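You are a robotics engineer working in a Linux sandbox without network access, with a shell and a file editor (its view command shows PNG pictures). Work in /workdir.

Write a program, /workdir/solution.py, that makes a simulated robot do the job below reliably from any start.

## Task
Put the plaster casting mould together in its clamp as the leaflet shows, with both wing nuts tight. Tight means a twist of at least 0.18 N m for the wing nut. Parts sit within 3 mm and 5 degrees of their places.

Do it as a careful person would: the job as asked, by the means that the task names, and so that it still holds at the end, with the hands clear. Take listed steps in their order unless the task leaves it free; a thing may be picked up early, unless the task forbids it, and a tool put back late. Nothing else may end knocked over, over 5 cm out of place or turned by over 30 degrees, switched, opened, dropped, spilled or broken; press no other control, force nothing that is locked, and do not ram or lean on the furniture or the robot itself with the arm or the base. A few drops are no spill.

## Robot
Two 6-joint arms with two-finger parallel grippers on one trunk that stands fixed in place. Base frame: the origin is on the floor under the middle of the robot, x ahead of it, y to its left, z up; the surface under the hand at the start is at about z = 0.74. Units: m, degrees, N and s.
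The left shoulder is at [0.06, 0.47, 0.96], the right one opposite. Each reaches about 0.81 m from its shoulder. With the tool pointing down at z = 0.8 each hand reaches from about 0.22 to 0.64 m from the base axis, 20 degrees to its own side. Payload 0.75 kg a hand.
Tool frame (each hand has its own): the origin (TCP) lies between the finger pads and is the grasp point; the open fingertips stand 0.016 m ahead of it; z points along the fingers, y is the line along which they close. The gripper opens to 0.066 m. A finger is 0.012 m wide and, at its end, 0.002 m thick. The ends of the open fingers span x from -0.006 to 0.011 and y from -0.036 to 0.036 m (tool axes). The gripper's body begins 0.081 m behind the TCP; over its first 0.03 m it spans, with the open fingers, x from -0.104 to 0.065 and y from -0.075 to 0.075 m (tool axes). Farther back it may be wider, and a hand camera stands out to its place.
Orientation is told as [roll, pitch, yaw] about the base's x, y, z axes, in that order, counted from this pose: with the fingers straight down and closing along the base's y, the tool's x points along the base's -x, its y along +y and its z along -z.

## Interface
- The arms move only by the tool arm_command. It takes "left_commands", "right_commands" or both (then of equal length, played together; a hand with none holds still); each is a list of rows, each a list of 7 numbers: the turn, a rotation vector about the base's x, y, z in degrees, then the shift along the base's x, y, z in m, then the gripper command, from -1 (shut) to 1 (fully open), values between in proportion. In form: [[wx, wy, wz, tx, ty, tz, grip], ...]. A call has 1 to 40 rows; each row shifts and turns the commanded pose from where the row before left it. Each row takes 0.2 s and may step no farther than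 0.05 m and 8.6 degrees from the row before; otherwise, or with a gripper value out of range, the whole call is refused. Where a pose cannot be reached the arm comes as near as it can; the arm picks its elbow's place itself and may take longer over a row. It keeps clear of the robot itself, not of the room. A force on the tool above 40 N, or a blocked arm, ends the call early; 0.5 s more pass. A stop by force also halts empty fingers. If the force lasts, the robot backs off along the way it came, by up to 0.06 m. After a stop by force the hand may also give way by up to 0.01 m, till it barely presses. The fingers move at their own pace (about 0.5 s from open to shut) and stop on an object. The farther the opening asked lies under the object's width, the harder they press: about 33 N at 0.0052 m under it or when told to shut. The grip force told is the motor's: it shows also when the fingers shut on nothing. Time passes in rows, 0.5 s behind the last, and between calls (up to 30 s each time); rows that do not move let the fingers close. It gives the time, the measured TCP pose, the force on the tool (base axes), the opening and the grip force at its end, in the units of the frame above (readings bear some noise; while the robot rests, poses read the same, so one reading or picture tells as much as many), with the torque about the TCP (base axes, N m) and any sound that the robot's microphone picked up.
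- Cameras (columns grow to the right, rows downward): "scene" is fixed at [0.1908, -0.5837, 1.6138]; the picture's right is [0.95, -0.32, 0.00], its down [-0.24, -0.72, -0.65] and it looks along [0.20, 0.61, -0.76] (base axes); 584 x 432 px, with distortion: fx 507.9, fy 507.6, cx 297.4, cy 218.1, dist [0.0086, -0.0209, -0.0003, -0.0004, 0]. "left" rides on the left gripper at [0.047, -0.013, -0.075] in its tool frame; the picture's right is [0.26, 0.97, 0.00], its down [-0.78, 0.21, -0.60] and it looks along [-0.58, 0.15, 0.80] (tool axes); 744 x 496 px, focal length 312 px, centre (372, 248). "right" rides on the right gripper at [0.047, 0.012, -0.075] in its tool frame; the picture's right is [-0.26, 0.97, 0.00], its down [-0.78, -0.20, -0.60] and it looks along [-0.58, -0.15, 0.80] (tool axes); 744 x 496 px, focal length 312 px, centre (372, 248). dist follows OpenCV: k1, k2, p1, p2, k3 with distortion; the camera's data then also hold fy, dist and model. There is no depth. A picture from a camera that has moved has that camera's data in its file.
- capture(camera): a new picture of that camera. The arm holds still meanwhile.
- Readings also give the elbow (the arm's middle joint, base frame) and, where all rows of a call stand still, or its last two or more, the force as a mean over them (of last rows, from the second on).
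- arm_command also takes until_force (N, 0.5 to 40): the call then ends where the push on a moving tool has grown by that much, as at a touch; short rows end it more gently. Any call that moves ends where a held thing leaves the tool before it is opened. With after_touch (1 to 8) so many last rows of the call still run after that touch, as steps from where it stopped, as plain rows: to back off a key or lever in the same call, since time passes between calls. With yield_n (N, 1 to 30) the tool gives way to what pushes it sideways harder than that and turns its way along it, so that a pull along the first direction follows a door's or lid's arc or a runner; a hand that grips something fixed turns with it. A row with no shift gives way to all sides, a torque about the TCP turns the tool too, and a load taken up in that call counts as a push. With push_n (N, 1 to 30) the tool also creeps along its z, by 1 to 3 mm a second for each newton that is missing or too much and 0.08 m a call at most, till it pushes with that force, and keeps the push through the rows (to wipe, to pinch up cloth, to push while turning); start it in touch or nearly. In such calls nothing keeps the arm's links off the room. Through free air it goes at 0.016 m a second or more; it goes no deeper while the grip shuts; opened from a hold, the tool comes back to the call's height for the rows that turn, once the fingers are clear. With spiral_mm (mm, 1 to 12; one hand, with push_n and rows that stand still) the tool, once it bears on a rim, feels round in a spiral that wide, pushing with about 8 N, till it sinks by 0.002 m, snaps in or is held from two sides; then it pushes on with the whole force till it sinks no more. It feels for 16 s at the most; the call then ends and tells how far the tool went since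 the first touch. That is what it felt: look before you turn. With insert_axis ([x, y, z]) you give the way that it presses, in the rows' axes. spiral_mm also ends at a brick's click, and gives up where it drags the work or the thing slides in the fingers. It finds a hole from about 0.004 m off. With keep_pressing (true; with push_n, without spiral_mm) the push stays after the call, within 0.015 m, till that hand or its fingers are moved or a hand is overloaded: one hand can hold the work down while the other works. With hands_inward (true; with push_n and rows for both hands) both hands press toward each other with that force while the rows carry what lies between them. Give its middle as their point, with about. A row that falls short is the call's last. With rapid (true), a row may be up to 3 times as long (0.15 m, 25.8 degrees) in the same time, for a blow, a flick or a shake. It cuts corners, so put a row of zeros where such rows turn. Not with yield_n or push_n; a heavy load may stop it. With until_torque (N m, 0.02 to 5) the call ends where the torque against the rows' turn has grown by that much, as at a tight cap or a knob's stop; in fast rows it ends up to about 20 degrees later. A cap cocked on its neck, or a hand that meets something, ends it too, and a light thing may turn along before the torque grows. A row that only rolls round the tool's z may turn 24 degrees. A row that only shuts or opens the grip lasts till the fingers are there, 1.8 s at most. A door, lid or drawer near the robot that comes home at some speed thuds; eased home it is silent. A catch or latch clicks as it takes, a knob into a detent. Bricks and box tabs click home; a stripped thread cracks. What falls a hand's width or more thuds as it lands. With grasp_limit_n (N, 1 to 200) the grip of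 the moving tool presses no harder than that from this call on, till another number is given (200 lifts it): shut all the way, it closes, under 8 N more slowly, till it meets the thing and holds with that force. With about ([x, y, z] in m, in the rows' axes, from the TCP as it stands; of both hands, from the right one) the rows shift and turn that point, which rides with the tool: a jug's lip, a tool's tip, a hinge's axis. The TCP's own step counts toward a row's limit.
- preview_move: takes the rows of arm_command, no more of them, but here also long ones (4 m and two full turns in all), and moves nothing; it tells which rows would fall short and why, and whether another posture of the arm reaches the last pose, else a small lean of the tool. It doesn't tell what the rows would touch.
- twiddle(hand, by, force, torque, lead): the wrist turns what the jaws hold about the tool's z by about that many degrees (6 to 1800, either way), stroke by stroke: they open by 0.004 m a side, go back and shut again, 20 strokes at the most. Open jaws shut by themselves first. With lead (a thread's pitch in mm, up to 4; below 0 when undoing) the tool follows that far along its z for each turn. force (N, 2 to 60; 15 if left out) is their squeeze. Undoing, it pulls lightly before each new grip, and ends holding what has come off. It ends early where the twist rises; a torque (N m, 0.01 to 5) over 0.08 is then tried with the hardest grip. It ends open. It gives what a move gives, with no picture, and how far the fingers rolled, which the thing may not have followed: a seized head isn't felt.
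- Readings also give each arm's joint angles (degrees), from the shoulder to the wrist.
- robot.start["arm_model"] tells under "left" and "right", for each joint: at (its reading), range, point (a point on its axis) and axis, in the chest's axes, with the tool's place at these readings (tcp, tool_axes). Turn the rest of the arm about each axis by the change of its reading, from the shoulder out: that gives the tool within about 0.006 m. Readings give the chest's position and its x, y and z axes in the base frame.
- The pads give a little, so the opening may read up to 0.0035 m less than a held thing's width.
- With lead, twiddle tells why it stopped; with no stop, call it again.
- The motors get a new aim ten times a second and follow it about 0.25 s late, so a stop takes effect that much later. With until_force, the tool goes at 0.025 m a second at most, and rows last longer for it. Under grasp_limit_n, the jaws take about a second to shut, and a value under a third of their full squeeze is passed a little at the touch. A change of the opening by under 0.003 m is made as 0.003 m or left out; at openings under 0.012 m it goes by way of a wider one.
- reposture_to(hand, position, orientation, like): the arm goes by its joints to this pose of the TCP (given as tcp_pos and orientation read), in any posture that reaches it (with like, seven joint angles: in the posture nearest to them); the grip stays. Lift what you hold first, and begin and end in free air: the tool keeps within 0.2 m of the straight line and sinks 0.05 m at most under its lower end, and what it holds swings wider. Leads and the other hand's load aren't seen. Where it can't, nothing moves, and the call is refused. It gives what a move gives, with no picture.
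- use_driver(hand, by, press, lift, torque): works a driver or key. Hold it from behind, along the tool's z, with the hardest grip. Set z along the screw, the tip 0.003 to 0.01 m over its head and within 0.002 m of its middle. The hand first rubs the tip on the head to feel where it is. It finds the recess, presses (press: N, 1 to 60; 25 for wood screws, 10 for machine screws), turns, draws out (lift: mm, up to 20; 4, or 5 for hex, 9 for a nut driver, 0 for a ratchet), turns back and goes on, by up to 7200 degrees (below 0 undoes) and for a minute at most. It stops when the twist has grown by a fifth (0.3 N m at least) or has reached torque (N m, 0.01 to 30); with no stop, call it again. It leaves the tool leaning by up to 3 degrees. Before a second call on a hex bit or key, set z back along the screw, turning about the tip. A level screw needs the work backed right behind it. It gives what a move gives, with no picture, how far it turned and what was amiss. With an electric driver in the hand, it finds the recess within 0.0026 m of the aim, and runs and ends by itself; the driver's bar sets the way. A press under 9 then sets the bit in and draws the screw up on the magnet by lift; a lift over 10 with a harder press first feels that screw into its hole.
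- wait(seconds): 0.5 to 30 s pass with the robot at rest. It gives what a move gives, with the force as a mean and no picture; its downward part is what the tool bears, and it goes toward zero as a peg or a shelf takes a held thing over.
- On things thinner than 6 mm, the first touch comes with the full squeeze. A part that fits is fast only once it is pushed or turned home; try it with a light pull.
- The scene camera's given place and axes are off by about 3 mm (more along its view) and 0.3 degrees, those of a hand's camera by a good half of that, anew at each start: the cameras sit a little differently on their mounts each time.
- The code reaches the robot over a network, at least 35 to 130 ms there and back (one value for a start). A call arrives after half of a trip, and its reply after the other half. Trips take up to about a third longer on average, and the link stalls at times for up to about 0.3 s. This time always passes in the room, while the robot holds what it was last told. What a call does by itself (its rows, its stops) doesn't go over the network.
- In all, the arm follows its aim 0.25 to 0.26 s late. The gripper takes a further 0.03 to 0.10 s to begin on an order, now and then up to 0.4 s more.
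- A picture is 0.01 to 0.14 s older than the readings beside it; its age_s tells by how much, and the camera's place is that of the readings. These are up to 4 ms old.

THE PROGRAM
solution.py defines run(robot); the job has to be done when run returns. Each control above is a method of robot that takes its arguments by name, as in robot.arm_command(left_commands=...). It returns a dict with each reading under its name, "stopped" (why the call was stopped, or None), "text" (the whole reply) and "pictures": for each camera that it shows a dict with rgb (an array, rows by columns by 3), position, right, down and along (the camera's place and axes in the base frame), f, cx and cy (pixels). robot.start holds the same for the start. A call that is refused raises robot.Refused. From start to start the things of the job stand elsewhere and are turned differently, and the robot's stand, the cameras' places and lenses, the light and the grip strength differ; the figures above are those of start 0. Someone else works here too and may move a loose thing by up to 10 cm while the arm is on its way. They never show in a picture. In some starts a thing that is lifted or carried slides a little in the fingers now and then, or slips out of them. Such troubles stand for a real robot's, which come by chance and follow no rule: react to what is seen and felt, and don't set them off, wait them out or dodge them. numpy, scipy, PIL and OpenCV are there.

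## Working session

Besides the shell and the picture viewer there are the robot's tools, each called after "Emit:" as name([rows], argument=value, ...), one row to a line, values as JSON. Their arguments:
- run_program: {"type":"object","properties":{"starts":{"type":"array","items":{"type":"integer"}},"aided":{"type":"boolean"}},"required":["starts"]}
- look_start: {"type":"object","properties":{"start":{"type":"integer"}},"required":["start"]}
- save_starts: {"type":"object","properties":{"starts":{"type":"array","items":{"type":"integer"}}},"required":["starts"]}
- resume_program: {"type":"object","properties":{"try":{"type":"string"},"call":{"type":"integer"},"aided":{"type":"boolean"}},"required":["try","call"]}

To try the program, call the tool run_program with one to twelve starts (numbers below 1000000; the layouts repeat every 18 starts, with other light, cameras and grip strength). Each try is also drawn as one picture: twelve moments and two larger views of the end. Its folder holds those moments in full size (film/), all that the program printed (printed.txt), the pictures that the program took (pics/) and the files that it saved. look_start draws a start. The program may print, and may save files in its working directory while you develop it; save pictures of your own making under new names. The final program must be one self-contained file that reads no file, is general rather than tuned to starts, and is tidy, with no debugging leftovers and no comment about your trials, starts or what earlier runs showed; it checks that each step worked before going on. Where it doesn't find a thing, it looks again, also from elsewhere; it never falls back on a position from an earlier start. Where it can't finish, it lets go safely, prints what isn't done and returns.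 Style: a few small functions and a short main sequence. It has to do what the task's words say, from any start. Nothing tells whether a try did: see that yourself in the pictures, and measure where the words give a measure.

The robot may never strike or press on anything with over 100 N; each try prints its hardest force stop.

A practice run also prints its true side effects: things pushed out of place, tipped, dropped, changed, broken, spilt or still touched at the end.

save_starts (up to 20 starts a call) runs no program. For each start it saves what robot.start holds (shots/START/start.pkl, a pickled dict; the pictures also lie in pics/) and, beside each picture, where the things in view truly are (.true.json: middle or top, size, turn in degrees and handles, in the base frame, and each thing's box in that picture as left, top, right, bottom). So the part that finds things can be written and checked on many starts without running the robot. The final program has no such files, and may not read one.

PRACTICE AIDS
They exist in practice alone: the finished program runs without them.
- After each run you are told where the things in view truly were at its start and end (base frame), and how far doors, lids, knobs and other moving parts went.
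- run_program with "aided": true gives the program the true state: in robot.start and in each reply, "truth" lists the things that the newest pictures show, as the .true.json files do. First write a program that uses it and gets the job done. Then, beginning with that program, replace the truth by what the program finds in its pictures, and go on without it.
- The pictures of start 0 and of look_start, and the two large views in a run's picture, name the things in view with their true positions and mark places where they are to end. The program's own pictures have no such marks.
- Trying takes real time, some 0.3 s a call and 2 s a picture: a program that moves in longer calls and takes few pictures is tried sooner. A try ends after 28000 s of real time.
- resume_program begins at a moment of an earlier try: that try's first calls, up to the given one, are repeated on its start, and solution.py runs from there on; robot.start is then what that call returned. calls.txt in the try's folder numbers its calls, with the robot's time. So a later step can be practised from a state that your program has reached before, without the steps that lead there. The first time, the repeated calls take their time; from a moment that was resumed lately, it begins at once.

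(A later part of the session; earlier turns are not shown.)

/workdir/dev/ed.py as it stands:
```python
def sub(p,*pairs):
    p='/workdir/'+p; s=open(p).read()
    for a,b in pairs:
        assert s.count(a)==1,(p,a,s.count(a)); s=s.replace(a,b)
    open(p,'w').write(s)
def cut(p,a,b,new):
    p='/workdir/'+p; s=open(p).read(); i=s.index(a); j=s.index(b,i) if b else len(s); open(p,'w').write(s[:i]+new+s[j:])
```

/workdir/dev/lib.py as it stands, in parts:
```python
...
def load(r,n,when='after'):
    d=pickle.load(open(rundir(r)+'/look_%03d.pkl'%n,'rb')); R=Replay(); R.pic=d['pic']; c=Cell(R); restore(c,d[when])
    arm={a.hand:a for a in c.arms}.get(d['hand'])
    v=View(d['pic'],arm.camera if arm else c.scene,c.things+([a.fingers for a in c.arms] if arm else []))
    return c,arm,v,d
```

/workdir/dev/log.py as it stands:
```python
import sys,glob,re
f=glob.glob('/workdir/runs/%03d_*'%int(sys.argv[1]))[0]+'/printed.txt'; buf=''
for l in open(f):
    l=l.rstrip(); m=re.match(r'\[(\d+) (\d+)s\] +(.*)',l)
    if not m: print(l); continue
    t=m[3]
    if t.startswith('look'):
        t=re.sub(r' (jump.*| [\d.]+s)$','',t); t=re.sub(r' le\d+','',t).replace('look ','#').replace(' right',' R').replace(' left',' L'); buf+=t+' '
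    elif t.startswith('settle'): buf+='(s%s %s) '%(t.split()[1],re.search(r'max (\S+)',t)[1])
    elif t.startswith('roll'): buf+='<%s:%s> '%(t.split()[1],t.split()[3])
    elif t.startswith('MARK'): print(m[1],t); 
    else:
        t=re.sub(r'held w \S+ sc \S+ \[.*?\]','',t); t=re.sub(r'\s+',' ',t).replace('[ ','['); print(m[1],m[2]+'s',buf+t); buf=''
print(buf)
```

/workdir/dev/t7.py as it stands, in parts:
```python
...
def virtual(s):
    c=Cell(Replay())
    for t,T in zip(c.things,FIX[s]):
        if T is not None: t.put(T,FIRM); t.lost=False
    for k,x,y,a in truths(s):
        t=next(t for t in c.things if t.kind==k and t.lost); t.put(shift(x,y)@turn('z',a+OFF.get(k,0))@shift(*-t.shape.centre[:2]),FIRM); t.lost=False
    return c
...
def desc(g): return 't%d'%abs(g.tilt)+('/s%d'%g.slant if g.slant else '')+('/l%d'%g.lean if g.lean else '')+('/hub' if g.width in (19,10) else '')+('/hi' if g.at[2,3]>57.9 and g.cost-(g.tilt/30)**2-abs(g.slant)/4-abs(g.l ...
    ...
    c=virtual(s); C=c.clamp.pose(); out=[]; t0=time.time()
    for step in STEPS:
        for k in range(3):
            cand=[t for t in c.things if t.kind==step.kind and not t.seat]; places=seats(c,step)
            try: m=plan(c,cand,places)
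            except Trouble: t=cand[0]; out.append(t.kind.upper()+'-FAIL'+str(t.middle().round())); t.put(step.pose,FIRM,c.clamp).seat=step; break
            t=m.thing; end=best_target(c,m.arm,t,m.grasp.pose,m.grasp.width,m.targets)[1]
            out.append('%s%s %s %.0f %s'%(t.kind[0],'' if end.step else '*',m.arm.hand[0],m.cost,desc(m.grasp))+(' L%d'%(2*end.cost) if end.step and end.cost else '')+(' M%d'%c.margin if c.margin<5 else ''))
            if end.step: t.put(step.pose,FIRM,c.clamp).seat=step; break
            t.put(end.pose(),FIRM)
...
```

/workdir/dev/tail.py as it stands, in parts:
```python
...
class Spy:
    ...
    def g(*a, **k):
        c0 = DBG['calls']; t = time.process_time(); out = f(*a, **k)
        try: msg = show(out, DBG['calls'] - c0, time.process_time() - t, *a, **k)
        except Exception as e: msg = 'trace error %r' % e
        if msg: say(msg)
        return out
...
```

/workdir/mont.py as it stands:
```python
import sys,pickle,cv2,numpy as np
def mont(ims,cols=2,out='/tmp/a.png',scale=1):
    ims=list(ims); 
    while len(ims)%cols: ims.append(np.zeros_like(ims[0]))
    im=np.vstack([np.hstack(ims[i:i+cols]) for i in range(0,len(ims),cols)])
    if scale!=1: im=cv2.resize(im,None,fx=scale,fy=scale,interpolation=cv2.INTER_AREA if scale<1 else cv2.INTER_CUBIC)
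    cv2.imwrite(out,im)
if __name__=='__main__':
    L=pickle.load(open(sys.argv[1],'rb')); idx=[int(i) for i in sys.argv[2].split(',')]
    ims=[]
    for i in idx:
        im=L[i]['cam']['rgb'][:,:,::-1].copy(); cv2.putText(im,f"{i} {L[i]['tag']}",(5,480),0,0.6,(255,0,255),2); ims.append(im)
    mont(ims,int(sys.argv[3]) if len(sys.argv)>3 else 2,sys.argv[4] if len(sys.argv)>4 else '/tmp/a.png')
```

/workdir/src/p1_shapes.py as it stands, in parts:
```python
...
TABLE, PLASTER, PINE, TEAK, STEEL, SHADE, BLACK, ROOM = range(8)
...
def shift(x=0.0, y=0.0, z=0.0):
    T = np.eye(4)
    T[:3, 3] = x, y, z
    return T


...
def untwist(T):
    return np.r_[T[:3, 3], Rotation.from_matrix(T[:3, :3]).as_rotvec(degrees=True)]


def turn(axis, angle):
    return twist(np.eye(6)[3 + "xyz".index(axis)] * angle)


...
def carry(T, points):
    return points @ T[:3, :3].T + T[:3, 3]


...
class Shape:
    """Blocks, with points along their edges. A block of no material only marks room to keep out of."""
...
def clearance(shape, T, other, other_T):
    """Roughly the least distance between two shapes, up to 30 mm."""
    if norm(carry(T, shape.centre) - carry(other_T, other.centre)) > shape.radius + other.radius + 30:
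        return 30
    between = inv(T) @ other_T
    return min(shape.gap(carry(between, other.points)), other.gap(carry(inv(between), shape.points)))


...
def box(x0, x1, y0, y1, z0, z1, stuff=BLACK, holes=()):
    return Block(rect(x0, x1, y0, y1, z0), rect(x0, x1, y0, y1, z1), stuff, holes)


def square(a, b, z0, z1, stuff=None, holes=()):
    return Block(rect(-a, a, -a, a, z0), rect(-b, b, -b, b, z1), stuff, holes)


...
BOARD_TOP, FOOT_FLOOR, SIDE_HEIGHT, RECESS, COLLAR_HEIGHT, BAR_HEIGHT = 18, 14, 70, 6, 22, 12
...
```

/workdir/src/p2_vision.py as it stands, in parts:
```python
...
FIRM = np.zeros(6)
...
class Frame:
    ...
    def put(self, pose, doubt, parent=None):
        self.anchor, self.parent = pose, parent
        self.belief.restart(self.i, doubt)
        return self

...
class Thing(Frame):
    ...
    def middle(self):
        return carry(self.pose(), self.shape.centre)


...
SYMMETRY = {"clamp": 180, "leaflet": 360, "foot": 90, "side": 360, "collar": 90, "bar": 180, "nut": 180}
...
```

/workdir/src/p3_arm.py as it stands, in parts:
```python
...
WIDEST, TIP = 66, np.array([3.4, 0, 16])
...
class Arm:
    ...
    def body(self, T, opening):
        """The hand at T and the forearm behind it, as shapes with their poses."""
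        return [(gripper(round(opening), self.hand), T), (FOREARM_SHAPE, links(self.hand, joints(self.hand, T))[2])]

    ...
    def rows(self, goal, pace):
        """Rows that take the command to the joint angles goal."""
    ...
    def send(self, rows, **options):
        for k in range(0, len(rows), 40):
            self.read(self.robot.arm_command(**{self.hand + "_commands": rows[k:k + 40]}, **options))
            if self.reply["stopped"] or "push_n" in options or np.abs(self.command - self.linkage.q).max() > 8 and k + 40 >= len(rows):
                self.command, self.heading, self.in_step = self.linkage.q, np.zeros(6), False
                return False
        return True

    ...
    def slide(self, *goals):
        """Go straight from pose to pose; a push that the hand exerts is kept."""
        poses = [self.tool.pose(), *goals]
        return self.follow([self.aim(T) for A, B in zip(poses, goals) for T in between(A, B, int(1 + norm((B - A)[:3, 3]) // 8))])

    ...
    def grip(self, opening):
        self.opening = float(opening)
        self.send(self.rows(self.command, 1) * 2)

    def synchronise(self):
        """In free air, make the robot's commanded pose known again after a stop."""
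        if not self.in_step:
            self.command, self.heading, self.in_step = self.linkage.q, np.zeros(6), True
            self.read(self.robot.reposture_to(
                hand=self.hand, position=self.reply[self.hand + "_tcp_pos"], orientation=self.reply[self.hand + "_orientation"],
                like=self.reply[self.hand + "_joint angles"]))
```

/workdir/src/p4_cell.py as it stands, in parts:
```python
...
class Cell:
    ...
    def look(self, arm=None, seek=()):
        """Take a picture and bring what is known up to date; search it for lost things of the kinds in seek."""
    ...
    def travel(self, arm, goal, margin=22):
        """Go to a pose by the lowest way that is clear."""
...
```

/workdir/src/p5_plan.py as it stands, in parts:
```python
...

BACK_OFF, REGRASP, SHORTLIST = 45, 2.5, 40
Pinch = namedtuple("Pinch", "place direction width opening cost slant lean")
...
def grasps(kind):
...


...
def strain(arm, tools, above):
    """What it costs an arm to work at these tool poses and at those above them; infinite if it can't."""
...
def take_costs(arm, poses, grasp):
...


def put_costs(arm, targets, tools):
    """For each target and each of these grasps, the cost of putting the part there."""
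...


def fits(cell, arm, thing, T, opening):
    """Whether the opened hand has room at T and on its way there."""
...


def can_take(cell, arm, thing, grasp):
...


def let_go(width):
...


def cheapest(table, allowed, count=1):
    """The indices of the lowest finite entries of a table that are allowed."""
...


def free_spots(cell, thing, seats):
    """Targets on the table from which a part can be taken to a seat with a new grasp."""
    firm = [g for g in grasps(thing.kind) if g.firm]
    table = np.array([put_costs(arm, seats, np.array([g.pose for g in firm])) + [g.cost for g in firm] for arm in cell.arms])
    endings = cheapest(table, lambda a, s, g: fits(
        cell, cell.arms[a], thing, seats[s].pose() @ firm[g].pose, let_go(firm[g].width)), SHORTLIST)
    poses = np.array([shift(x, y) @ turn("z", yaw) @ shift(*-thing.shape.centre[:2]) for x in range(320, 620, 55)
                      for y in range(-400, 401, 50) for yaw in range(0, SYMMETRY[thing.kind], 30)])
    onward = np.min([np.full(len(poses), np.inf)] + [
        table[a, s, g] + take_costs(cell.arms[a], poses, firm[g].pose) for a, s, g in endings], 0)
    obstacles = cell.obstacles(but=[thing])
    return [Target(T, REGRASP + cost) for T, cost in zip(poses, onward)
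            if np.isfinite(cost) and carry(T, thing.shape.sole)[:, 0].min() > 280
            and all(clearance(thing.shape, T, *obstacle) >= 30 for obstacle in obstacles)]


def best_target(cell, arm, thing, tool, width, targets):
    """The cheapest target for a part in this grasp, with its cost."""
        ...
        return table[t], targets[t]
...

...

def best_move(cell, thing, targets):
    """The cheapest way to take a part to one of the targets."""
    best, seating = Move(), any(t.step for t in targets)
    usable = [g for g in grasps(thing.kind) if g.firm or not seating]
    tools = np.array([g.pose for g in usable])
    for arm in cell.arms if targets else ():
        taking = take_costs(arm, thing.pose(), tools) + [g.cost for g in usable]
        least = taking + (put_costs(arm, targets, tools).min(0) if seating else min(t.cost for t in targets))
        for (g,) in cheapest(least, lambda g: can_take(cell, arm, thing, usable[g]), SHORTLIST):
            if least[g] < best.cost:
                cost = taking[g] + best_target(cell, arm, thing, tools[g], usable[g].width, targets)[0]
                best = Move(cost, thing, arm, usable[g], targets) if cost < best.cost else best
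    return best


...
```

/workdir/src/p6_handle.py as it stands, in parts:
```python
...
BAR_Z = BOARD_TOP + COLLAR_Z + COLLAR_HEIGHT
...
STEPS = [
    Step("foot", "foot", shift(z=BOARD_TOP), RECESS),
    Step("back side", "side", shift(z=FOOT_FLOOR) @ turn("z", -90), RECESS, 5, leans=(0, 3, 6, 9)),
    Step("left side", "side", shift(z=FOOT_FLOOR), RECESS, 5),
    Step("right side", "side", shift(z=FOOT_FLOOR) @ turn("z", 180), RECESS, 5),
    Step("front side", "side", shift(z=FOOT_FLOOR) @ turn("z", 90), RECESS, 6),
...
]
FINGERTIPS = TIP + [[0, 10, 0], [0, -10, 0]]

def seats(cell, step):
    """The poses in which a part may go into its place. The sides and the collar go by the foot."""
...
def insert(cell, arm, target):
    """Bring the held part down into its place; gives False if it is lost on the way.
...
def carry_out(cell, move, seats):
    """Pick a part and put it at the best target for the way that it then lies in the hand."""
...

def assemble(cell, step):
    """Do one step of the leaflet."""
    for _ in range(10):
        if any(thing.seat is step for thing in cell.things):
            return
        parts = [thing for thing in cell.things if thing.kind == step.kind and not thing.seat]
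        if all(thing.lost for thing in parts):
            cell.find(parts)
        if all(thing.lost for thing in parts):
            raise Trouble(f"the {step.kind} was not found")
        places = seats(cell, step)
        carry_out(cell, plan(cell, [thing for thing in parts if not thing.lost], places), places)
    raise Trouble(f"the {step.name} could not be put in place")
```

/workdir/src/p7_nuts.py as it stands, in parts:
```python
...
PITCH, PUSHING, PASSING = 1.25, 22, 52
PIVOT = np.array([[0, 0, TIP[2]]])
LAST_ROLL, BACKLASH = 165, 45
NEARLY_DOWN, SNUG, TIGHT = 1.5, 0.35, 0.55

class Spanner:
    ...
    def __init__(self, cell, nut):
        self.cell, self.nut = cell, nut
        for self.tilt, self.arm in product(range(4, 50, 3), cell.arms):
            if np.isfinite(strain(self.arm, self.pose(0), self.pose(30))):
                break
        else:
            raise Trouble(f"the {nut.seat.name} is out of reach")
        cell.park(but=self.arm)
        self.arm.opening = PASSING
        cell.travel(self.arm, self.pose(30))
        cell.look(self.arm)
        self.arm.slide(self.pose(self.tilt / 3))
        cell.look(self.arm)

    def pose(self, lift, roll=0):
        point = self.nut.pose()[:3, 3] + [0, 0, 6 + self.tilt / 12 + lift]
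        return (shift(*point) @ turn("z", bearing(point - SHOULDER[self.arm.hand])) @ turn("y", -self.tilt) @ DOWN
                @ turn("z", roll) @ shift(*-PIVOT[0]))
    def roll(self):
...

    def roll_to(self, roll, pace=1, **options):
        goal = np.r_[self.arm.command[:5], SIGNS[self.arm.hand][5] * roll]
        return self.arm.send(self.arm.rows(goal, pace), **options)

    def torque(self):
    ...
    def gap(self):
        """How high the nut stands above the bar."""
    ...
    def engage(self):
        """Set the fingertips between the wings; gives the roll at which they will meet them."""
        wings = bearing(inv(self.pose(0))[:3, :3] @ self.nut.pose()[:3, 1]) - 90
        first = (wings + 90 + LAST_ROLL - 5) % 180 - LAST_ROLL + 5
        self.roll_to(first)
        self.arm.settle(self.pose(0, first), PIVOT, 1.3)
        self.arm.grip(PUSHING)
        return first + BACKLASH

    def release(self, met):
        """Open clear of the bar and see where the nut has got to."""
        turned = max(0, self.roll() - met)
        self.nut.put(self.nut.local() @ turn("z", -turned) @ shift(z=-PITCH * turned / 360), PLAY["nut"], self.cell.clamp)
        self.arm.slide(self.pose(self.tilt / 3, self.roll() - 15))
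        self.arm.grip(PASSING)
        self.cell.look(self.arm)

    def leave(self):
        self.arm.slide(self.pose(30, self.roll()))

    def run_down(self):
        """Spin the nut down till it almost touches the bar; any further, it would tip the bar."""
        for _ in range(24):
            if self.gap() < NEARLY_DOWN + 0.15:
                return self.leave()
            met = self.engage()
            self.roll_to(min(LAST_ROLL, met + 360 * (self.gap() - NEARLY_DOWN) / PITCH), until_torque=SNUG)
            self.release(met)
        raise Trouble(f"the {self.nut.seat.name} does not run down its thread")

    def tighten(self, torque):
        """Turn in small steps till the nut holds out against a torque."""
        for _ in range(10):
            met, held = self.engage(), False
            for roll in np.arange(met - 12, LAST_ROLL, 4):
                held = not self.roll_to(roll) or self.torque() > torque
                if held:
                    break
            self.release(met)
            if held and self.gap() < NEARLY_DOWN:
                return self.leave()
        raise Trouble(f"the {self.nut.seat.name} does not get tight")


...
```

```bash
cd /workdir; python dev/log.py 22 | cut -c1-900
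```

```text
385 614s #1 L cl83 fo76 co100 ba60 nu90 #2 L cl90 fo66 co97 ba89 nu93 SPANNER left wing nut left tilt 4 gap 7.95
397 630s (s6 0.8) <164:0.15> #3 L cl67 fo25 co80 ba33 nu90 REL met -89 gap 7.49 yaw 111 [(124, 90.0, 0), (148, -44.0, 0), (147, -158.0, 0)]
405 641s (s2 0.3) <164:0.10> #4 L cl75 fo24 co80 ba32 nu84 REL met -19 gap 6.86 yaw 113 [(124, 90.0, 0), (148, -44.0, 0), (146, 24.0, 0)]
413 653s (s2 1.1) <165:0.10> #5 L cl80 fo30 co79 ba33 nu77 REL met -20 gap 6.02 yaw 103 [(124, 90.0, 0), (148, -44.0, 0), (146, -167.0, 0)]
420 664s (s1 1.0) <164:0.12> #6 L cl77 fo24 co80 ba33 nu80 REL met -10 gap 5.43 yaw 108 [(124, 90.0, 0), (148, -44.0, 0), (145, 19.0, 0)]
427 674s (s1 0.4) <165:0.11> #7 L cl76 fo23 co81 ba30 nu85 REL met -15 gap 4.75 yaw 108 [(124, 90.0, 0), (148, -44.0, 0), (144, -161.0, 0)]
435 685s (s2 0.3) <165:0.13> #8 L cl76 fo25 co77 ba29 nu80 REL met -16 gap 4.13 yaw 108 [(124, 90.0, 0), (148, -44.0, 0), (144, 17.0, 0)]
443 696s (s2 1.4) <164:0.11> #9 L cl77 fo31 co78 ba31 nu77 REL met -15 gap 3.55 yaw 102 [(124, 90.0, 0), (148, -44.0, 0), (143, -168.0, 0)]
453 709s (s4 0.5) <164:0.13> #10 L cl79 fo29 co78 ba31 nu83 REL met -9 gap 3.19 yaw 108 [(124, 90.0, 0), (148, -44.0, 0), (142, 19.0, 0)]
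461 720s (s2 1.0) <165:0.09> #11 L cl79 fo23 co77 ba30 nu79 REL met -16 gap 2.64 yaw 107 [(124, 90.0, 0), (148, -44.0, 0), (142, -162.0, 0)]
470 732s (s3 1.2) <164:0.16> #12 L cl62 fo33 co80 ba36 nu75 REL met -15 gap 1.36 yaw 100 [(124, 90.0, 0), (148, -44.0, 0), (141, 10.0, 0)]
476 748s #13 R cl78 fo61 co96 ba88 nu86 #14 R cl90 fo74 co96 ba92 nu85 SPANNER right wing nut right tilt 4 gap 8.09
484 758s (s2 1.2) <164:0.07> #15 R cl71 co98 ba65 nu81 REL met -48 gap 7.58 yaw 18 [(124, 90.0, 0), (147, 108.0, 0), (141, 10.0, 0)]
492 769s (s2 0.9) <164:0.12> #16 R cl75 co97 ba57 nu78 REL met -20 gap 6.97 yaw 14 [(124, 90.0, 0), (146, -76.0, 0), (141, 10.0, 0)]
500 780s (s2 0.6) <164:0.07> #17 R cl73 co95 ba60 nu79 REL met -17 gap 6.29 yaw 19 [(124, 90.0, 0), (146, 109.0, 0), (141, 10.0, 0)]
510 793s (s4 0.6) <164:0.10> #18 R cl74 co95 ba68 nu79 REL met -22 gap 5.68 yaw 15 [(124, 90.0, 0), (145, -75.0, 0), (141, 10.0, 0)]
517 802s (s1 0.4) <164:0.09> #19 R cl71 co96 ba56 nu77 REL met -18 gap 5.12 yaw 19 [(124, 90.0, 0), (144, 109.0, 0), (141, 10.0, 0)]
524 812s (s1 1.0) <164:0.13> #20 R cl75 co94 ba58 nu74 REL met -22 gap 4.60 yaw 14 [(124, 90.0, 0), (144, -76.0, 0), (141, 10.0, 0)]
532 824s (s2 0.4) <165:0.08> #21 R cl75 co95 ba55 nu76 REL met -17 gap 3.93 yaw 15 [(124, 90.0, 0), (143, 105.0, 0), (141, 10.0, 0)]
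540 834s (s2 0.8) <164:0.10> #22 R cl67 co93 ba54 nu75 REL met -18 gap 3.47 yaw 17 [(124, 90.0, 0), (143, -73.0, 0), (141, 10.0, 0)]
547 844s (s1 1.0) <164:0.07> #23 R cl71 co98 ba65 nu76 REL met -20 gap 2.92 yaw 18 [(124, 90.0, 0), (142, 108.0, 0), (141, 10.0, 0)]
554 854s (s1 0.9) <164:0.13> #24 R cl72 co97 ba57 nu73 REL met -21 gap 1.65 yaw 17 [(124, 90.0, 0), (141, -73.0, 0), (141, 10.0, 0)]
562 864s (s2 1.1) <23:0.12> #25 R cl59 fo64 co100 ba93 nu80 REL met -20 gap 1.25 yaw 156 [(124, 90.0, 0), (141, -114.0, 0), (141, 10.0, 0)]
567 869s #26 R cl97 fo87 co99 ba86 nu77 #27 R cl97 fo66 co98 ba92 nu80 SPANNER right wing nut right tilt 4 gap 1.26
613 907s (s2 0.9) <8:0.06> <12:0.06> <16:0.07> <20:0.06> <24:0.06> <28:0.09> <32:0.07> <36:0.11> <40:0.08> <44:0.12> <48:0.13> <52:0.09> <56:0.10> <60:0.12> <64:0.10> <68:0.09> <72:0.14> <76:0.09> <80:0.11> <84:0.13> <88:0.10> <92:0.11> <96:0.08> <100:0.13> <104:0.09> <108:0.13> <112:0.18> <116:0.13> <120:0.12> <124:0.10> <128:0.12> <132:0.09> <136:0.08> <140:0.11> <144:0.11> <148:0.10> <152:0.12> <156:0.12> <160:0.10> #28 R cl63 co97 ba64 nu77 REL met 21 gap 0.27 yaw 22 [(124, 90.0, 0), (141, 112.0, 0), (141, 10.0, 0)]
671 954s (s2 0.5) <-39:0.06> <-34:0.09> <-30:0.06> <-26:0.09> <-22:0.12> <-18:0.12> <-14:0.07> <-10:0.07> <-6:0.07> <-2:0.09> <2:0.08> <6:0.09> <10:0.08> <14:0.07> <18:0.15> <21:0.10> <26:0.11> <30:0.08> <34:0.13> <38:0.12> <42:0.12> <46:0.14> <50:0.12> <54:0.09> <58:0.14> <62:0.12> <66:0.15> <70:0.12> <74:0.12> <78:0.13> <82:0.12> <86:0.11> <90:0.10> <94:0.14> <98:0.14> <102:0.11> <106:0.11> <110:0.11> <114:0.10> <118:0.12> <122:0.13> <126:0.13> <130:0.13> <134:0.13> <138:0.11> <142:0.13> <146:0.13> <150:0.10> <154:0.14> <158:0.09> <162:0.12> #29 R cl72 co97 ba59 nu75 REL met -25 gap -0.38 yaw 20 [(124, 90.0, 0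), (140, -70.0, 0), (141, 10.0, 0)]
704 983s (s2 1.2) <-36:0.08> <-32:0.08> <-28:0.07> <-24:0.10> <-20:0.12> <-16:0.13> <-13:0.16> <-9:0.14> <-4:0.10> <-0:0.12> <3:0.13> <8:0.13> <12:0.12> <16:0.14> <20:0.09> <24:0.13> <28:0.15> <31:0.22> <36:0.15> <39:0.19> <44:0.24> <47:0.30> <52:0.20> <55:0.30> <59:0.33> <63:0.42> #30 R cl77 ba62 nu86 REL met -23 gap -0.15 yaw 124 [(124, 91.0, 0), (140, -146.0, 0), (141, 10.0, 0)]
710 996s #31 L cl88 fo48 co92 ba92 nu94 #32 L cl83 fo55 co98 ba87 nu96 SPANNER left wing nut left tilt 4 gap 1.35
739 1021s (s3 1.2) <-20:0.08> <-16:0.08> <-12:0.08> <-8:0.17> <-4:0.14> <-0:0.15> <4:0.14> <8:0.21> <12:0.19> <16:0.18> <20:0.16> <24:0.17> <28:0.19> <32:0.19> <36:0.21> <40:0.20> <44:0.19> <48:0.21> <52:0.19> <56:0.20> <60:0.17> <64:0.22> <68:0.26> STOPPED stopped in row 1 (left hand): the held thing left the tool; the commanded pose is now the measured one
742 1023s <72:0.00> #33 L cl94 co97 ba81 nu81 nu93 REL met -8 gap 0.74 yaw 28 [(124, 90.0, 0), (140, -146.0, 0), (141, -62.0, 0)]
749 1037s #34 R cl93 fo48 co99 ba94 nu86 #35 R cl91 fo64 co97 ba94 nu79 SPANNER right wing nut right tilt 4 gap -0.39
761 1049s (s1 0.8) <40:0.08> <45:0.07> <48:0.07> <52:0.09> <56:0.09> <60:0.15> <64:0.40> <68:0.58> STOPPED stopped in row 2 (right hand): the held thing left the tool; the commanded pose is now the measured one
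763 1050s #36 R cl96 ba71 nu87 REL met 54 gap -0.14 yaw 120 [(124, 90.0, 0), (140, -150.0, 0), (141, -62.0, 0)]
770 1064s #37 L cl95 fo51 co99 ba92 nu87 #38 L cl98 fo64 co96 ba82 nu82 SPANNER left wing nut left tilt 4 gap 0.90
805 1093s (s1 0.4) <52:0.08> <56:0.07> <60:0.10> <64:0.12> <68:0.22> <72:0.23> <76:0.10> <80:0.27> <84:0.28> <88:0.25> <92:0.20> <96:0.30> <100:0.22> <104:0.29> <108:0.27> <112:0.31> <116:0.32> <120:0.29> <124:0.30> <128:0.34> <132:0.38> <136:0.29> <140:0.35> <144:0.36> <148:0.36> <152:0.12> <156:0.23> <160:0.26> <164:0.19> #39 L cl58 fo32 co76 ba41 nu78 REL met 64 gap 0.39 yaw 131 [(124, 90.0, 0), (140, -150.0, 0), (141, -139.0, 0)]
813 1106s (s4 0.9) <-50:0.29> STOPPED stopped in row 1 (left hand): the held thing left the tool; the commanded pose is now the measured one
816 1108s <-46:0.01> #40 L cl77 ba67 nu92 REL met -38 gap 0.75 yaw 141 [(124, 90.0, 0), (140, -150.0, 0), (141, -129.0, 0)]
819 MARK end
```

```bash
cd /workdir/dev; python - <<'EOF'
from ed import *
sub('src/p7_nuts.py',
('LAST_ROLL, BACKLASH = 165, 45','LAST_ROLL, BACKLASH = 165, 35'),
('''        cell.travel(self.arm, self.pose(30))
        cell.look(self.arm)
        self.arm.slide(self.pose(self.tilt / 3))
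        cell.look(self.arm)

    def pose(self, lift, roll=0):
        point = self.nut.pose()[:3, 3] + [0, 0, 6 + self.tilt / 12 + lift]
''','''        cell.travel(self.arm, self.pose(raised=True))
        cell.look(self.arm)

    def pose(self, roll=0, raised=False):
        point = self.nut.pose()[:3, 3] + [0, 0, 6 + self.tilt / 12 + raised * (20 + 0.4 * self.tilt)]
'''),
('strain(self.arm, self.pose(0), self.pose(30))','strain(self.arm, self.pose(), self.pose(raised=True))'),
('inv(self.pose(0))','inv(self.pose())'),
('self.pose(0, first)','self.pose(first)'),
('''        return self.arm.send(self.arm.rows(goal, pace), **options)
''','''        self.arm.send(self.arm.rows(goal, 1), **options)
'''),('def roll_to(self, roll, pace=1, **options)','def roll_to(self, roll, **options)'),
('"""Open clear of the bar and see where the nut has got to."""','"""Rise clear of the wings and see where the nut has got to."""'),
('''        self.arm.slide(self.pose(self.tilt / 3, self.roll() - 15))
        self.arm.grip(PASSING)
        self.cell.look(self.arm)

    def leave(self):
        self.arm.slide(self.pose(30, self.roll()))
''','''        self.arm.opening = PASSING
        self.arm.slide(self.pose(self.roll() - 8, raised=True))
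        self.arm.synchronise()
        self.cell.look(self.arm)
'''),
('''+ 0.15:
                return self.leave()''','''+ 0.15:
                return'''),
('''            for roll in np.arange(met - 12, LAST_ROLL, 4):
                held = not self.roll_to(roll) or self.torque() > torque
                if held:
                    break
            self.release(met)
            if held and self.gap() < NEARLY_DOWN:
                return self.leave()''','''            for roll in np.arange(met - 5, LAST_ROLL, 10):
                self.roll_to(roll, until_torque=2 * TIGHT)
                held = self.torque() > torque or "torque" in (self.arm.reply["stopped"] or "")
                if held:
                    break
            self.release(met)
            if held and self.gap() < NEARLY_DOWN:
                return'''),
('1.5, 0.35, 0.55','1.5, 0.3, 0.55'))
sub('src/p5_plan.py',('''def free_spots(cell, thing, seats):
    """Targets on the table from which a part can be taken to a seat with a new grasp."""
    firm = [g for g in grasps(thing.kind) if g.firm]
    table = np.array([put_costs(arm, seats, np.array([g.pose for g in firm])) + [g.cost for g in firm] for arm in cell.arms])
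    endings = cheapest(table, lambda a, s, g: fits(
        cell, cell.arms[a], thing, seats[s].pose() @ firm[g].pose, let_go(firm[g].width)), SHORTLIST)
    poses = np.array([shift(x, y) @ turn("z", yaw) @ shift(*-thing.shape.centre[:2]) for x in range(320, 620, 55)
                      for y in range(-400, 401, 50) for yaw in range(0, SYMMETRY[thing.kind], 30)])
    onward = np.min([np.full(len(poses), np.inf)] + [
        table[a, s, g] + take_costs(cell.arms[a], poses, firm[g].pose) for a, s, g in endings], 0)
''','''def free_spots(cell, thing, seats):
    """Targets on the table; the best are those from which a part can be taken to a seat with a new grasp."""
    firm = [g for g in grasps(thing.kind) if g.firm]
    table = np.array([put_costs(arm, seats, np.array([g.pose for g in firm])) + [g.cost for g in firm] for arm in cell.arms])
    endings = cheapest(table, lambda a, s, g: fits(
        cell, cell.arms[a], thing, seats[s].pose() @ firm[g].pose, let_go(firm[g].width)), SHORTLIST)
    poses = np.array([shift(x, y) @ turn("z", yaw) @ shift(*-thing.shape.centre[:2]) for x in range(320, 620, 55)
                      for y in range(-400, 401, 50) for yaw in range(0, SYMMETRY[thing.kind], 30)])
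    onward = np.min([np.full(len(poses), DEAD_END)] + [
        table[a, s, g] + take_costs(cell.arms[a], poses, firm[g].pose) for a, s, g in endings], 0)
'''),('''            if np.isfinite(cost) and carry(T, thing.shape.sole)''','''            if carry(T, thing.shape.sole)'''),
('BACK_OFF, REGRASP, SHORTLIST = 45, 2.5, 40','BACK_OFF, REGRASP, DEAD_END, SHORTLIST = 45, 2.5, 40, 40'),
('''def best_move(cell, thing, targets):''','''def access(cell, thing):
    """The least cost of taking a part at all."""
    options = grasps(thing.kind)
    table = np.array([take_costs(arm, thing.pose(), np.array([g.pose for g in options])) + [g.cost for g in options]
                      for arm in cell.arms])
    return min([np.inf] + [table[i] for i in cheapest(table, lambda a, g: can_take(cell, cell.arms[a], thing, options[g]))])


def best_move(cell, thing, targets):'''))
sub('src/p6_handle.py',('''def assemble(cell, step):''','''def fetch_early(cell):
    """Bring out the parts that the finished mould would hem in."""
    for thing in (thing for thing in cell.parts if not thing.lost and thing is not cell.foot):
        places, cell.margin = seats(cell, next(step for step in STEPS if step.kind == thing.kind)), 5
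        now, cell.reserved = access(cell, thing), [(MOULD, cell.clamp.pose())]
        later, cell.reserved = access(cell, thing), []
        if later > now + 2 * REGRASP:
            move = best_move(cell, thing, free_spots(cell, thing, places))
            if move.arm:
                carry_out(cell, move, places)


def assemble(cell, step):'''),
('''FINGERTIPS = TIP''','''MOULD = Shape(square(56, 56, BOARD_TOP, BAR_Z, PLASTER), box(-25, 25, -103, 103, BAR_Z, BAR_Z + BAR_HEIGHT), step=5)
FINGERTIPS = TIP'''))
sub('dev/t7.py',('''    for step in STEPS:
        for k''','''    def carry_out(c,m,places):
        end=best_target(c,m.arm,m.thing,m.grasp.pose,m.grasp.width,m.targets)[1]; out.append('EARLY %s %s %.0f %s'%(m.thing.kind,m.arm.hand[0],m.cost,desc(m.grasp))); m.thing.put(end.pose(),FIRM)
    fetch_early(c)
    for step in STEPS:
        for k'''),
("t.put(step.pose,FIRM,c.clamp).seat=step; break\n            t=m","t.put(step.pose,FIRM,places[0].base).seat=step; break\n            t=m"),
("if end.step: t.put(step.pose,FIRM,c.clamp)","if end.step: t.put(step.pose,FIRM,end.base)"))
EOF
(python t7.py 0 1 2 3 4 5 6 7 8 > /tmp/p1.txt 2>&1 &  python t7.py 9 10 11 12 13 14 15 16 17 > /tmp/p2.txt 2>&1; wait); cat /tmp/p1.txt /tmp/p2.txt
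```

```text
0 [490.  -2.] f l 2 t25 | s r 4 t35 | s* r 4 t5 | s l 1 t15 | s* r 7 t25/l5 | s r 1 t15 | s* l 11 t20/l-20 | s l 1 t15 | c l 1 t15 | b l 2 t25 | n l 4 t30/hub | n r 0 t10 15s
1 [580.  50.] f l 3 t35 | s* r 43 t5 | s* r 43 t5 | s* r 43 t5 | s l 1 t25 | s l 5 t50 | s* r 5 t5 | s l 2 t20 | c l 2 t30 | b l 4 t40 | n l 1 t20 | n r 2 t35 21s
2 [488.  -1.] f l 1 t15 | s r 3 t35 | s r 4 t40 | s r 2 t10 | s* l 6 t35 | s l 1 t15 | c l 1 t15 | b l 2 t25 | n* r 3 t0 | n l 0 t10 | n r 1 t15 7s
3 [537. -56.] f* l 5 t5 | f r 2 t30 | s r 4 t35/l-5 | s r 3 t35 | s r 1 t15 | s r 1 t15 | c l 3 t40 | b* l 14 t20/l-10/hub | b r 2 t30 | n r 3 t35 | n r 3 t25/hub 6s
4 [535. 252.] f l 0 t5 | s l 1 t15 | s l 2 t15 | s* r 3 t5 | s l 0 t0 | s* r 4 t20 | s l 0 t5 | c l 0 t5 | b l 8 t0/l5/hub | n l 0 t5 | NUT-FAIL[692. 111.  10.] 9s
5 [487.   1.] f l 1 t15 | s r 3 t35 | s l 1 t15 | s r 1 t15 | s* r 6 t40 | s l 1 t15 | c l 2 t15 | b l 2 t25 | n r 4 t40 | n r 0 t5 5s
6 [482.  -4.] f l 1 t15 | s r 3 t35 | s r 3 t40 | s r 1 t10 | s* r 12 t55/s-10/l5 | s r 1 t10 | c l 1 t15 | b* l 14 t40/s16 | b l 2 t25 | n l 0 t5 | n r 0 t10 5s
7 [585.  92.] f l 2 t20 | s* r 11 t5 | s l 8 t30/l-5 L6 | s* r 4 t0 | s l 1 t20 | s l 3 t40 | s* r 4 t5 | s l 1 t20 | c l 1 t20 | b* l 12 t40/s-12 | b l 3 t35 | n l 1 t15 | n l 4 t40 19s
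8 [525. -42.] f r 1 t15 | s r 4 t30/l5 | s r 3 t35 | s r 2 t15 | s* r 10 t25/l15 | s r 1 t15 | c l 2 t35 | b l 5 t45 | n r 3 t35 | n r 1 t10 5s
9 [ 481. -101.] f r 0 t5 | s r 1 t15 | s r 1 t10 | s r 0 t5 | s r 1 t10 | c l 3 t40 | b l 5 t45 | n r 1 t20 | n r 0 t5 6s
Traceback (most recent call last):
  File "/workdir/dev/t7.py", line 28, in <module>
    fetch_early(c)
    ~~~~~~~~~~~^^^
  File "/workdir/src/p6_handle.py", line 162, in fetch_early
    carry_out(cell, move, places)
    ~~~~~~~~~^^^^^^^^^^^^^^^^^^^^
  File "/workdir/src/p6_handle.py", line 144, in carry_out
    if pick(cell, move):
       ~~~~^^^^^^^^^^^^
  File "tail.py", line 56, in g
    c0 = DBG['calls']; t = time.process_time(); out = f(*a, **k)
                                                      ~^^^^^^^^^
  File "/workdir/src/p6_handle.py", line 64, in pick
    cell.park(but=arm)
    ~~~~~~~~~^^^^^^^^^
  File "/workdir/src/p4_cell.py", line 104, in park
    self.travel(arm, arm.true(PARKED))
    ~~~~~~~~~~~^^^^^^^^^^^^^^^^^^^^^^^
  File "/workdir/src/p4_cell.py", line 84, in travel
    arm.synchronise()
    ~~~~~~~~~~~~~~~^^
  File "/workdir/src/p3_arm.py", line 182, in synchronise
    self.read(self.robot.reposture_to(
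              ^^^^^^^^^^^^^^^^^^^^^^^
AttributeError: 'Replay' object has no attribute 'reposture_to'
```

```bash
cd /workdir/dev; sed -i 's/^    fetch_early(c)/    import lib; lib.carry_out=carry_out; fetch_early(c)/' t7.py; cat > /tmp/d.py <<'EOF'
import sys; sys.path.insert(0,'/workdir/dev')
from t7 import *
c=virtual(4)
for t in c.parts:
    o=[]
    for c.margin in (5,3,1):
        c.reserved=[]; a=access(c,t); c.reserved=[(MOULD,c.clamp.pose())]; o.append((round(a,1),round(access(c,t),1)))
    print(t.kind,t.middle().round(),np.array(o).tolist())
c=virtual(1); c.foot.put(STEPS[0].pose,FIRM,c.clamp).seat=STEPS[0]
th=c.things[5]; S=seats(c,STEPS[1]); firm=[g for g in grasps('side') if g.firm]; a=c.arms[0]
tb=put_costs(a,S,np.array([g.pose for g in firm]))+[g.cost for g in firm]
for s,g in cheapest(tb,lambda s,g:True,12):
    T=S[s].pose()@firm[g].pose
    print(s,desc(firm[g]),tb[s,g].round(1),[(t.kind,round(min(clearance(*b,t.shape,t.pose()) for back in (5,45) for b in a.body(T@shift(z=-back),27)),1)) for t in c.things if t is not th and min(clearance(*b,t.shape,t.pose()) for back in (5,45) for b in a.body(T@shift(z=-back),27))<10])
EOF
python /tmp/d.py
```

```text
foot [351. 371.  14.] [[0.3, 0.3], [0.3, 0.3], [0.3, 0.3]]
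collar [390. 630.  11.] [[0.2, 0.2], [0.2, 0.2], [0.2, 0.2]]
bar [683. 358.   6.] [[7.9, 7.9], [7.9, 7.9], [7.9, 7.9]]
side [ 571. -103.   35.] [[0.6, 0.6], [0.6, 0.6], [0.6, 0.6]]
side [397. 222.  35.] [[0.2, 0.2], [0.2, 0.2], [0.2, 0.2]]
side [486.  25.  35.] [[0.4, 0.4], [0.4, 0.4], [0.4, 0.4]]
side [385. -91.  35.] [[0.1, 0.1], [0.1, 0.1], [0.1, 0.1]]
nut [692. 111.  10.] [[inf, inf], [inf, inf], [inf, inf]]
nut [405. 107.  10.] [[0.3, 0.3], [0.3, 0.3], [0.3, 0.3]]
2 t55 8.5 [('clamp', np.float64(-8.8))]
1 t55/l-5 8.6 [('clamp', np.float64(-9.9))]
2 t45/l-5 8.7 [('clamp', np.float64(-8.1))]
3 t45 8.7 [('clamp', np.float64(-6.7))]
2 t55 8.7 [('clamp', np.float64(-8.8))]
2 t45/l5 8.8 [('clamp', np.float64(-4.5))]
1 t55/l5 8.8 [('clamp', np.float64(-9.9))]
3 t50 8.8 [('clamp', np.float64(-8.1))]
3 t45 8.8 [('clamp', np.float64(-5.8))]
2 t50/l-5 8.9 [('clamp', np.float64(-9.3))]
3 t50 9.0 [('clamp', np.float64(-8.0))]
2 t50/l5 9.0 [('clamp', np.float64(-9.3))]
```

```bash
cd /workdir/dev; cat > /tmp/d.py <<'EOF'
import sys; sys.path.insert(0,'/workdir/dev')
from t7 import *
def worst(c,a,th,T,op): return min((round(float(min(clearance(*b,t.shape,t.pose()) for back in (5,45) for b in a.body(T@shift(z=-back),op))),1),t.kind) for t in c.things if t is not th)
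for L,xy in ((4,(692,111)),(10,(590,94))):
  c=virtual(L); th=min(c.parts,key=lambda t:norm(t.middle()[:2]-xy)); G=grasps('nut'); print(L,c.clamp.pose()[:3,3],untwist(th.pose()))
  for a in c.arms:
    tb=take_costs(a,th.pose(),np.array([g.pose for g in G]))+[g.cost for g in G]
    r=[(worst(c,a,th,th.pose()@G[g].pose,G[g].opening),desc(G[g]),G[g].slant,round(tb[g],1)) for g in np.flatnonzero(np.isfinite(tb))]
    print(a.hand,len(r),sorted(r,reverse=True)[:6])
c=virtual(1); c.foot.put(STEPS[0].pose,FIRM,c.clamp).seat=STEPS[0]
th=c.things[5]; S=seats(c,STEPS[1]); firm=[g for g in grasps('side') if g.firm]
for a in c.arms:
  tb=put_costs(a,S,np.array([g.pose for g in firm]))+[g.cost for g in firm]
  r=[(worst(c,a,th,S[s].pose()@firm[g].pose,27),s,desc(firm[g]),round(tb[s,g],1)) for s,g in np.argwhere(np.isfinite(tb))]
  print(a.hand,len(r),sorted(r,reverse=True)[:8])
EOF
python /tmp/d.py; python - <<'EOF'
import pickle
F=pickle.load(open('/tmp/fixed.pkl','rb'))
for s in F: print(s,[None if T is None else T[:2,3].round() for T in F[s]])
EOF
```

```text
4 [534.7 251.8   0. ] [ 692.  111.    0.   -0.   -0. -108.]
left 63 [((-0.2, 'clamp'), 't45/s15/hub', np.float64(15.0), np.float64(8.9)), ((-0.2, 'clamp'), 't45/s-15/hub', np.float64(-15.0), np.float64(8.9)), ((-0.2, 'clamp'), 't45/hub', np.float64(0.0), np.float64(5.1)), ((-0.3, 'clamp'), 't50/s5/hub', np.float64(5.0), np.float64(7.3)), ((-0.3, 'clamp'), 't50/s10/hub', np.float64(10.0), np.float64(9.0)), ((-0.3, 'clamp'), 't50/s-5/hub', np.float64(-5.0), np.float64(7.8))]
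right 0 []
10 [486.9 105.8   0. ] [590.  94.   0.   0.   0. 149.]
left 209 [((5.1, 'clamp'), 't20/s20', np.float64(20.0), np.float64(7.3)), ((4.4, 'side'), 't25/s20', np.float64(20.0), np.float64(5.9)), ((4.3, 'clamp'), 't30/s20', np.float64(20.0), np.float64(6.3)), ((4.1, 'clamp'), 't25/s20', np.float64(20.0), np.float64(7.4)), ((3.5, 'clamp'), 't20/s15', np.float64(15.0), np.float64(4.5)), ((3.5, 'clamp'), 't15/s15', np.float64(15.0), np.float64(7.2))]
right 0 []
left 55 [((3.8, 'clamp'), np.int64(3), 't35/l-5/hi', np.float64(10.8)), ((0.3, 'clamp'), np.int64(3), 't35/l-5', np.float64(9.3)), ((-1.4, 'clamp'), np.int64(3), 't40/l-5/hi', np.float64(10.7)), ((-3.2, 'clamp'), np.int64(3), 't45/hi', np.float64(10.2)), ((-4.2, 'clamp'), np.int64(3), 't45/l-5/hi', np.float64(10.9)), ((-4.5, 'clamp'), np.int64(3), 't50/hi', np.float64(10.4)), ((-4.5, 'clamp'), np.int64(2), 't45/l5', np.float64(8.8)), ((-4.6, 'clamp'), np.int64(2), 't45/l-5/hi', np.float64(10.2))]
right 0 []
0 [array([490.,  -2.]), array([720.,  10.])]
1 [array([582.,  53.]), array([780.,  47.])]
2 [array([488.,  -1.]), array([737., -53.])]
3 [array([537., -56.]), array([795., -98.])]
4 [array([535., 252.]), array([760., 115.])]
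5 [array([487.,   1.]), array([705.,  25.])]
6 [array([482.,  -4.]), array([740., -41.])]
7 [array([585.,  92.]), array([735.,  34.])]
8 [array([525., -42.]), array([744., -16.])]
9 [array([ 481., -101.]), array([ 644., -130.])]
10 [array([487., 106.]), array([732.,  26.])]
11 [array([487.,   4.]), array([724.,  44.])]
12 [array([541., -47.]), array([723.,  11.])]
13 [array([485., 103.]), array([716., 102.])]
14 [array([497., 149.]), array([734.,  85.])]
15 [None, array([738., 112.])]
16 [array([489., 151.]), array([722., 214.])]
17 [array([538.,  48.]), array([781., 133.])]
```

```bash
cd /workdir; python - <<'EOF'
import cv2
from mont import mont
ims=[cv2.resize(cv2.imread(f'shots/{s}/pics/000_scene.png'),None,fx=1.5,fy=1.5,interpolation=cv2.INTER_CUBIC) for s in (1,4,7,10)]
mont(ims,2)
EOF
```

```text
(no output)
```

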